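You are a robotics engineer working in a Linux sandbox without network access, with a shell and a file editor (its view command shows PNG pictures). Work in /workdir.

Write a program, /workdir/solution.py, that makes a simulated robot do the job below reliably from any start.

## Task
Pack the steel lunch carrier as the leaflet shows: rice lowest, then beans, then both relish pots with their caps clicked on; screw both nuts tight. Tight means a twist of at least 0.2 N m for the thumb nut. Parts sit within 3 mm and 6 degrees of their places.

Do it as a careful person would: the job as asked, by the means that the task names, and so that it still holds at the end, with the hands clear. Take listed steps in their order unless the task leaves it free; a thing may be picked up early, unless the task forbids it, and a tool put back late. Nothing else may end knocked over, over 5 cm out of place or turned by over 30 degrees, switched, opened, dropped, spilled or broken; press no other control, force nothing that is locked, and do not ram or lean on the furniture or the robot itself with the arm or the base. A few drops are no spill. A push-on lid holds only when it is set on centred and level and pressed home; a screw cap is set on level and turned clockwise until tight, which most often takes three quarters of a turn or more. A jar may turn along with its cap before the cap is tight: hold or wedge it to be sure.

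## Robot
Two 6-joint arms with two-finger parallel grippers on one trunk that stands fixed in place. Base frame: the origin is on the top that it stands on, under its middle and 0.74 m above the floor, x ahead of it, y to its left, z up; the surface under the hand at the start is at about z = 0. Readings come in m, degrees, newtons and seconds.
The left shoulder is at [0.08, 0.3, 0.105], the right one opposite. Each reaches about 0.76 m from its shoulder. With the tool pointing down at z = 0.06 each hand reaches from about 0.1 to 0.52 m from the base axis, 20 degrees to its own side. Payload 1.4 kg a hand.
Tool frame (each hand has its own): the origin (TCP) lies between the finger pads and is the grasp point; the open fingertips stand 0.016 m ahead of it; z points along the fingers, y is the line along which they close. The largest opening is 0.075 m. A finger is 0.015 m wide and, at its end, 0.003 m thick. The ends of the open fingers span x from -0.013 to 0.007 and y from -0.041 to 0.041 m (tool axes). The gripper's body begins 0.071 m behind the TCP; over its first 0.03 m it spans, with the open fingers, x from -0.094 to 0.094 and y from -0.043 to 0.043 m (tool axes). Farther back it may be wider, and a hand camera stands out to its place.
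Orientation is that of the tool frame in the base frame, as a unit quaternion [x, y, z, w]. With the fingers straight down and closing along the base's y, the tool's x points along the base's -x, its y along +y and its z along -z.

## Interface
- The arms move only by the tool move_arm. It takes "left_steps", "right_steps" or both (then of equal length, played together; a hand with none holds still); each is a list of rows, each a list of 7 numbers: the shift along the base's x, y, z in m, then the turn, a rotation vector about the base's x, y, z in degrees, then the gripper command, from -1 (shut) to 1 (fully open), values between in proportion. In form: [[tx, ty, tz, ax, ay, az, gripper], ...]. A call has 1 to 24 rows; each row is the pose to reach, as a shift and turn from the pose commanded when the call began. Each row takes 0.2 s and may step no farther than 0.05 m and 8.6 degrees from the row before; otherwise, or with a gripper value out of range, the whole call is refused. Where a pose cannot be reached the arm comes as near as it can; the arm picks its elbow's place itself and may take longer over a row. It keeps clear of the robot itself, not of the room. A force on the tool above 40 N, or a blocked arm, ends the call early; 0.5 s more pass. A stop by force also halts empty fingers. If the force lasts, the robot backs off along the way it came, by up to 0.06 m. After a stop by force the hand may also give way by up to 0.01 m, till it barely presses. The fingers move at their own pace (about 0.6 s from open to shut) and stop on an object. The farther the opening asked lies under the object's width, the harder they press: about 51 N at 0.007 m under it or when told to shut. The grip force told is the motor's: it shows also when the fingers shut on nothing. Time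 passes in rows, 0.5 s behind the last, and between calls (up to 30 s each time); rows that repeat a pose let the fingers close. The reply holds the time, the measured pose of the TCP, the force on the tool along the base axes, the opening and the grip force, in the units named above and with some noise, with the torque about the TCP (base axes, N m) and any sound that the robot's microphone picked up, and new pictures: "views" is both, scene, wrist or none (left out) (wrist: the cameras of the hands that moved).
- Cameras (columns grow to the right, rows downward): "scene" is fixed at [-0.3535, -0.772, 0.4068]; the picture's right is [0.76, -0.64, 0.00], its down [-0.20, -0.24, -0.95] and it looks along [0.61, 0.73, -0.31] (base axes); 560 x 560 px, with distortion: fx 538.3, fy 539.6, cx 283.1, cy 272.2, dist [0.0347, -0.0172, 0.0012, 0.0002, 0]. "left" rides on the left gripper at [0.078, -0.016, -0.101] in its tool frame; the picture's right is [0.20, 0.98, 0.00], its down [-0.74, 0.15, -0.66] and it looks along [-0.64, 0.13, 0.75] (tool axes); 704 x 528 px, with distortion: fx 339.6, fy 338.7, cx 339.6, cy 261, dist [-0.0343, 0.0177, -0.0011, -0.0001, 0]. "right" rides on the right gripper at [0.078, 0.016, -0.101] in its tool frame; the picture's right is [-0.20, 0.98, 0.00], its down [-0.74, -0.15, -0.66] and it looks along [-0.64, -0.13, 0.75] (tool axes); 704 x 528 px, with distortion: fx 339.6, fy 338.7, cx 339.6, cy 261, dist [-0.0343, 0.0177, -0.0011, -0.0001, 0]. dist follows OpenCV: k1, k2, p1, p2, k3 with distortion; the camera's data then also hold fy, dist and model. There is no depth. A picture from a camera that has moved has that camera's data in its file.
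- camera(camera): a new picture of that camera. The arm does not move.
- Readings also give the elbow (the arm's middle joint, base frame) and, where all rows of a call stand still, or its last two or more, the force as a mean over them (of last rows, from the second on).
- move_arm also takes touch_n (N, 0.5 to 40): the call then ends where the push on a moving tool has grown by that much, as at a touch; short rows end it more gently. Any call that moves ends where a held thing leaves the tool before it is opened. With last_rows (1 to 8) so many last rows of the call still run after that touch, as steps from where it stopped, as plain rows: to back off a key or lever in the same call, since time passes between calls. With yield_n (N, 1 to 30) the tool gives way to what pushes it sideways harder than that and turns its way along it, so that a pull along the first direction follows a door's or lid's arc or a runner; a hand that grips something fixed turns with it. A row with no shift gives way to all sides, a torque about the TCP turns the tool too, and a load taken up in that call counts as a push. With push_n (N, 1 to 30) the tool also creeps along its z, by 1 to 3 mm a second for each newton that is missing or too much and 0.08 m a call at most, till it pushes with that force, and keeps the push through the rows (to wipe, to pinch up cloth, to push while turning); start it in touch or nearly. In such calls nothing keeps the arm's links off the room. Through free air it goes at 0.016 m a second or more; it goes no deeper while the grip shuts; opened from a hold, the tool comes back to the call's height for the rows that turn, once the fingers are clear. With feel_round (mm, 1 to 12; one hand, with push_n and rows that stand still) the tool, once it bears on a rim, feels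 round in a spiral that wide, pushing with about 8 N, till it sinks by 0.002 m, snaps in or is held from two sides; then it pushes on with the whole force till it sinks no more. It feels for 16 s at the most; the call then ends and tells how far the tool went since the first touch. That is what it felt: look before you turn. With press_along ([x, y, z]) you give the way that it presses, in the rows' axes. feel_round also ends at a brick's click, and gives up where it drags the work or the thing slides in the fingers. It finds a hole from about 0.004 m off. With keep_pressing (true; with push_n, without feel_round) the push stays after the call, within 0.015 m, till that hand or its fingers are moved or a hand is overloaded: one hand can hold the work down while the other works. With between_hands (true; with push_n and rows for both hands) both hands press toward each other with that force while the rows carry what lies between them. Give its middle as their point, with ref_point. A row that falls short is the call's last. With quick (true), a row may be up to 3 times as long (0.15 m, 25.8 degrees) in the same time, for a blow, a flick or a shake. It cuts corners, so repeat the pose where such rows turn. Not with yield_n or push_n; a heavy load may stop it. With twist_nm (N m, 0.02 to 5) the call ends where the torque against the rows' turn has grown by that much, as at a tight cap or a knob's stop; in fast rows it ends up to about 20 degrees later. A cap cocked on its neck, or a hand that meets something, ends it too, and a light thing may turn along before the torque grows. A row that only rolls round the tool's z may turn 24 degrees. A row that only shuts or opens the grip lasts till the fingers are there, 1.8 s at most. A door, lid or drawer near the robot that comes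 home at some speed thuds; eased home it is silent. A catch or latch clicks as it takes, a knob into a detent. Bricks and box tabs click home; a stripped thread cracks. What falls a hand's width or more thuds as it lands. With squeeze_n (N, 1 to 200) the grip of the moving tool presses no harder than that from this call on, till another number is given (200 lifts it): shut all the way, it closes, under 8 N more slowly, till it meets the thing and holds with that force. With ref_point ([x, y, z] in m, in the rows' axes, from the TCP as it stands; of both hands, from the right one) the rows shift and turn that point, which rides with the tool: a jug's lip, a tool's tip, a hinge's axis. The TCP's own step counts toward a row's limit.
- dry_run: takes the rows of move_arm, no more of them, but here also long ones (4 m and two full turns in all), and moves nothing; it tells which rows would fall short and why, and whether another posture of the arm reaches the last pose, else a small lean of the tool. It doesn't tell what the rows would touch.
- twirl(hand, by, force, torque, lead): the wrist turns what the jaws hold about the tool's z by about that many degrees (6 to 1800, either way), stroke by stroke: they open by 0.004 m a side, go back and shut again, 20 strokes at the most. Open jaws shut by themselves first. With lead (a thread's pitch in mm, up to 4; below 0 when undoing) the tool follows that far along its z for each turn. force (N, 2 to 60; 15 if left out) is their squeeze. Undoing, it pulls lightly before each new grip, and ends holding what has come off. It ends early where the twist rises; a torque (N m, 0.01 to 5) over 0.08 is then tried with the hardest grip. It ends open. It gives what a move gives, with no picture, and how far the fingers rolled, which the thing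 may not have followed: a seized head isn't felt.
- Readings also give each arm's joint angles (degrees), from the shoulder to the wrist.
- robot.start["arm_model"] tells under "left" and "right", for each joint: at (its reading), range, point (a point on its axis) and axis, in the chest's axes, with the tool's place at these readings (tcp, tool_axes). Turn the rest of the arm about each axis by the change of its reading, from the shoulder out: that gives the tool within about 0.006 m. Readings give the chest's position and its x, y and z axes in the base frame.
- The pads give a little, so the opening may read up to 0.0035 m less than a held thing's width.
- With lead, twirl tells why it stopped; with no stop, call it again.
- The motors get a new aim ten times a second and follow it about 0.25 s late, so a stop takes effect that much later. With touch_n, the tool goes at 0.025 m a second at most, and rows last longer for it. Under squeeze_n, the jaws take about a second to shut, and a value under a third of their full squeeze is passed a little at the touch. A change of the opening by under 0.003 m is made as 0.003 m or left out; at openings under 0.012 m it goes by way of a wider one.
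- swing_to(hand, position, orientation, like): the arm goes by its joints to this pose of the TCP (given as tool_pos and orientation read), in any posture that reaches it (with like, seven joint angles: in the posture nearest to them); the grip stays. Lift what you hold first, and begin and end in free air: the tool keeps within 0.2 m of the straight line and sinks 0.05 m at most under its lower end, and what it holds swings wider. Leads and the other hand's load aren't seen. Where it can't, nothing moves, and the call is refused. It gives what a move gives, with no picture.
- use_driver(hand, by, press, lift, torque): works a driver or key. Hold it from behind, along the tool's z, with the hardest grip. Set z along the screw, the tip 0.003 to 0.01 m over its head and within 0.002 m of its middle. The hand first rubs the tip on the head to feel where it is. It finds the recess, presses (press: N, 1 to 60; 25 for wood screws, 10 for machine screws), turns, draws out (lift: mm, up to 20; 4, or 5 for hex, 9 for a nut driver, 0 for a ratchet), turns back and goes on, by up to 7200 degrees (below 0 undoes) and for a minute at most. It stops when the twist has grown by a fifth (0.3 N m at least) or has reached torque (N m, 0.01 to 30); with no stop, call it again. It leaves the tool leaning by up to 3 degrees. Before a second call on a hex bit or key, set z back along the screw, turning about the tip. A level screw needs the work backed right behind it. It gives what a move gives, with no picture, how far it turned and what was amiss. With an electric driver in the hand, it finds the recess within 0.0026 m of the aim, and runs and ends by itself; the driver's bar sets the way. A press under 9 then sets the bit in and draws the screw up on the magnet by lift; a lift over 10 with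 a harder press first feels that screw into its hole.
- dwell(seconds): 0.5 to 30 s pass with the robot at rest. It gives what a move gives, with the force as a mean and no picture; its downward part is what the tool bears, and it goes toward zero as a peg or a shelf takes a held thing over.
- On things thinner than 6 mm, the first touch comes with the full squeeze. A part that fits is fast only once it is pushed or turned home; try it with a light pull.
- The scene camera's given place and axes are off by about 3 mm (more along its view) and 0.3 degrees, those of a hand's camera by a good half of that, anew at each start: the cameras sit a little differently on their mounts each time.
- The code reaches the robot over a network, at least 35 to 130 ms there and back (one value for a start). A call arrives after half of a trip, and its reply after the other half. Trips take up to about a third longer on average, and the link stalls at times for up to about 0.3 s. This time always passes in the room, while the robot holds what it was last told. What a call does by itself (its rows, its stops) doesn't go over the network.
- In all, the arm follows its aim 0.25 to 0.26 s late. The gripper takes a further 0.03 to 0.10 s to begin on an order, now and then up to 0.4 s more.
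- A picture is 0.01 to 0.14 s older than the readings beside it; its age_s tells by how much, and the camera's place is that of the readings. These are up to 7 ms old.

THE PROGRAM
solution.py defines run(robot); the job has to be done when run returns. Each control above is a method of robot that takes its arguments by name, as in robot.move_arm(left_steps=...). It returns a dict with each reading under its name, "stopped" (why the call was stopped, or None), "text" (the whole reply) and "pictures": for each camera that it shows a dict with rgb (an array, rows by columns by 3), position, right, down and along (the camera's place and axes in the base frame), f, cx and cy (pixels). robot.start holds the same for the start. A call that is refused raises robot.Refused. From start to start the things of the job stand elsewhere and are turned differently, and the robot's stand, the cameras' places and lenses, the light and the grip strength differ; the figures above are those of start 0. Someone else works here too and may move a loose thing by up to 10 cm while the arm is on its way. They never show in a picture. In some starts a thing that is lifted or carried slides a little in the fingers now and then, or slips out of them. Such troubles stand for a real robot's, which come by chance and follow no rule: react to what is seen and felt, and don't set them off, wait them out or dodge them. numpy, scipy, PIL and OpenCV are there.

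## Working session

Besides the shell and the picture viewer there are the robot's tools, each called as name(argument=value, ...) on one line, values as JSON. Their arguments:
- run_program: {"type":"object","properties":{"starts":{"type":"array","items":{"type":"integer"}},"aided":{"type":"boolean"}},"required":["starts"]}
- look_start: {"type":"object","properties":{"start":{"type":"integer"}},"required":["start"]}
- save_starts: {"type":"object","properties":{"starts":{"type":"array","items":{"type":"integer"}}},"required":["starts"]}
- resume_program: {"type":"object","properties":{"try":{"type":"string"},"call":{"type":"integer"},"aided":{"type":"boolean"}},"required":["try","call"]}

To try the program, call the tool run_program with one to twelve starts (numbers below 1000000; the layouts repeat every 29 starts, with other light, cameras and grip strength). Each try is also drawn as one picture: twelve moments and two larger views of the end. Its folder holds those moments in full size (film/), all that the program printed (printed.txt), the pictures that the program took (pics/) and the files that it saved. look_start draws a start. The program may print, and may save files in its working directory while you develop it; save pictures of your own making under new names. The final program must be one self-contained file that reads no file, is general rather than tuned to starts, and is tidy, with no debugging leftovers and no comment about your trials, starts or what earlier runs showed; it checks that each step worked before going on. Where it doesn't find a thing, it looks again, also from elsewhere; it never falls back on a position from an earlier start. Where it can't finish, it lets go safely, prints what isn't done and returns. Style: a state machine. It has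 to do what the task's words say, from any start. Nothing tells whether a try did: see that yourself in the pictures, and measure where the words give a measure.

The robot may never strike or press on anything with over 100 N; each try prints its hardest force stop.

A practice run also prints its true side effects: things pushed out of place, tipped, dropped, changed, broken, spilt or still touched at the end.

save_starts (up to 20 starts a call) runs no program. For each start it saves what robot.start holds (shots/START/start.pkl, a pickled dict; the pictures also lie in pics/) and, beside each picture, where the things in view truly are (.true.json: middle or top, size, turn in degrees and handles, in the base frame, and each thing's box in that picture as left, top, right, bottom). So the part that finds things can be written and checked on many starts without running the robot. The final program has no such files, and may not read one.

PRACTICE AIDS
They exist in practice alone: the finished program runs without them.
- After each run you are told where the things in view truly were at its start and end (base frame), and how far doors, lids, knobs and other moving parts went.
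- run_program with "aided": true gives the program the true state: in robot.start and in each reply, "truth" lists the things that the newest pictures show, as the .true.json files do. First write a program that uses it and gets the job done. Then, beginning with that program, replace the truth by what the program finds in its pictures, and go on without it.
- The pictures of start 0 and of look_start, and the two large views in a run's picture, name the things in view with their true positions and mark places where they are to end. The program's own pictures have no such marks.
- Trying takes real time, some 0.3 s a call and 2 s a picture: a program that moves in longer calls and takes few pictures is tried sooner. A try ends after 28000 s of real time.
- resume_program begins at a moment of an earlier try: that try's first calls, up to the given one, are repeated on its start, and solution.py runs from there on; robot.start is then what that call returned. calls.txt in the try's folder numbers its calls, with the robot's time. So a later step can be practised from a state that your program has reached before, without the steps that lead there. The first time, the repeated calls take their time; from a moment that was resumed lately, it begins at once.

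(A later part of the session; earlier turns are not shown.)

View /tmp/m.png

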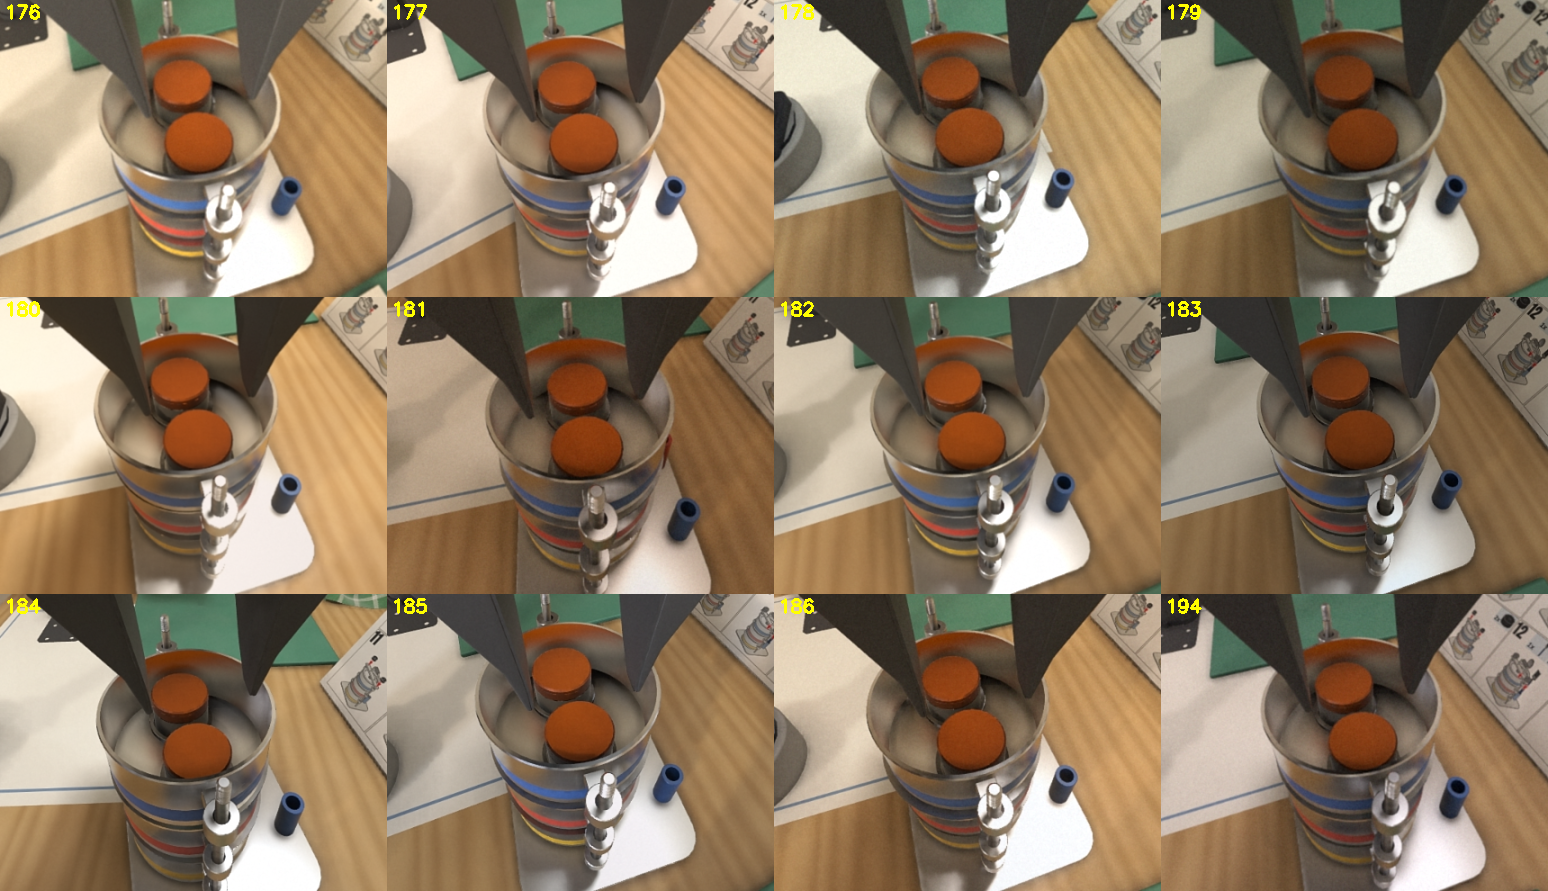

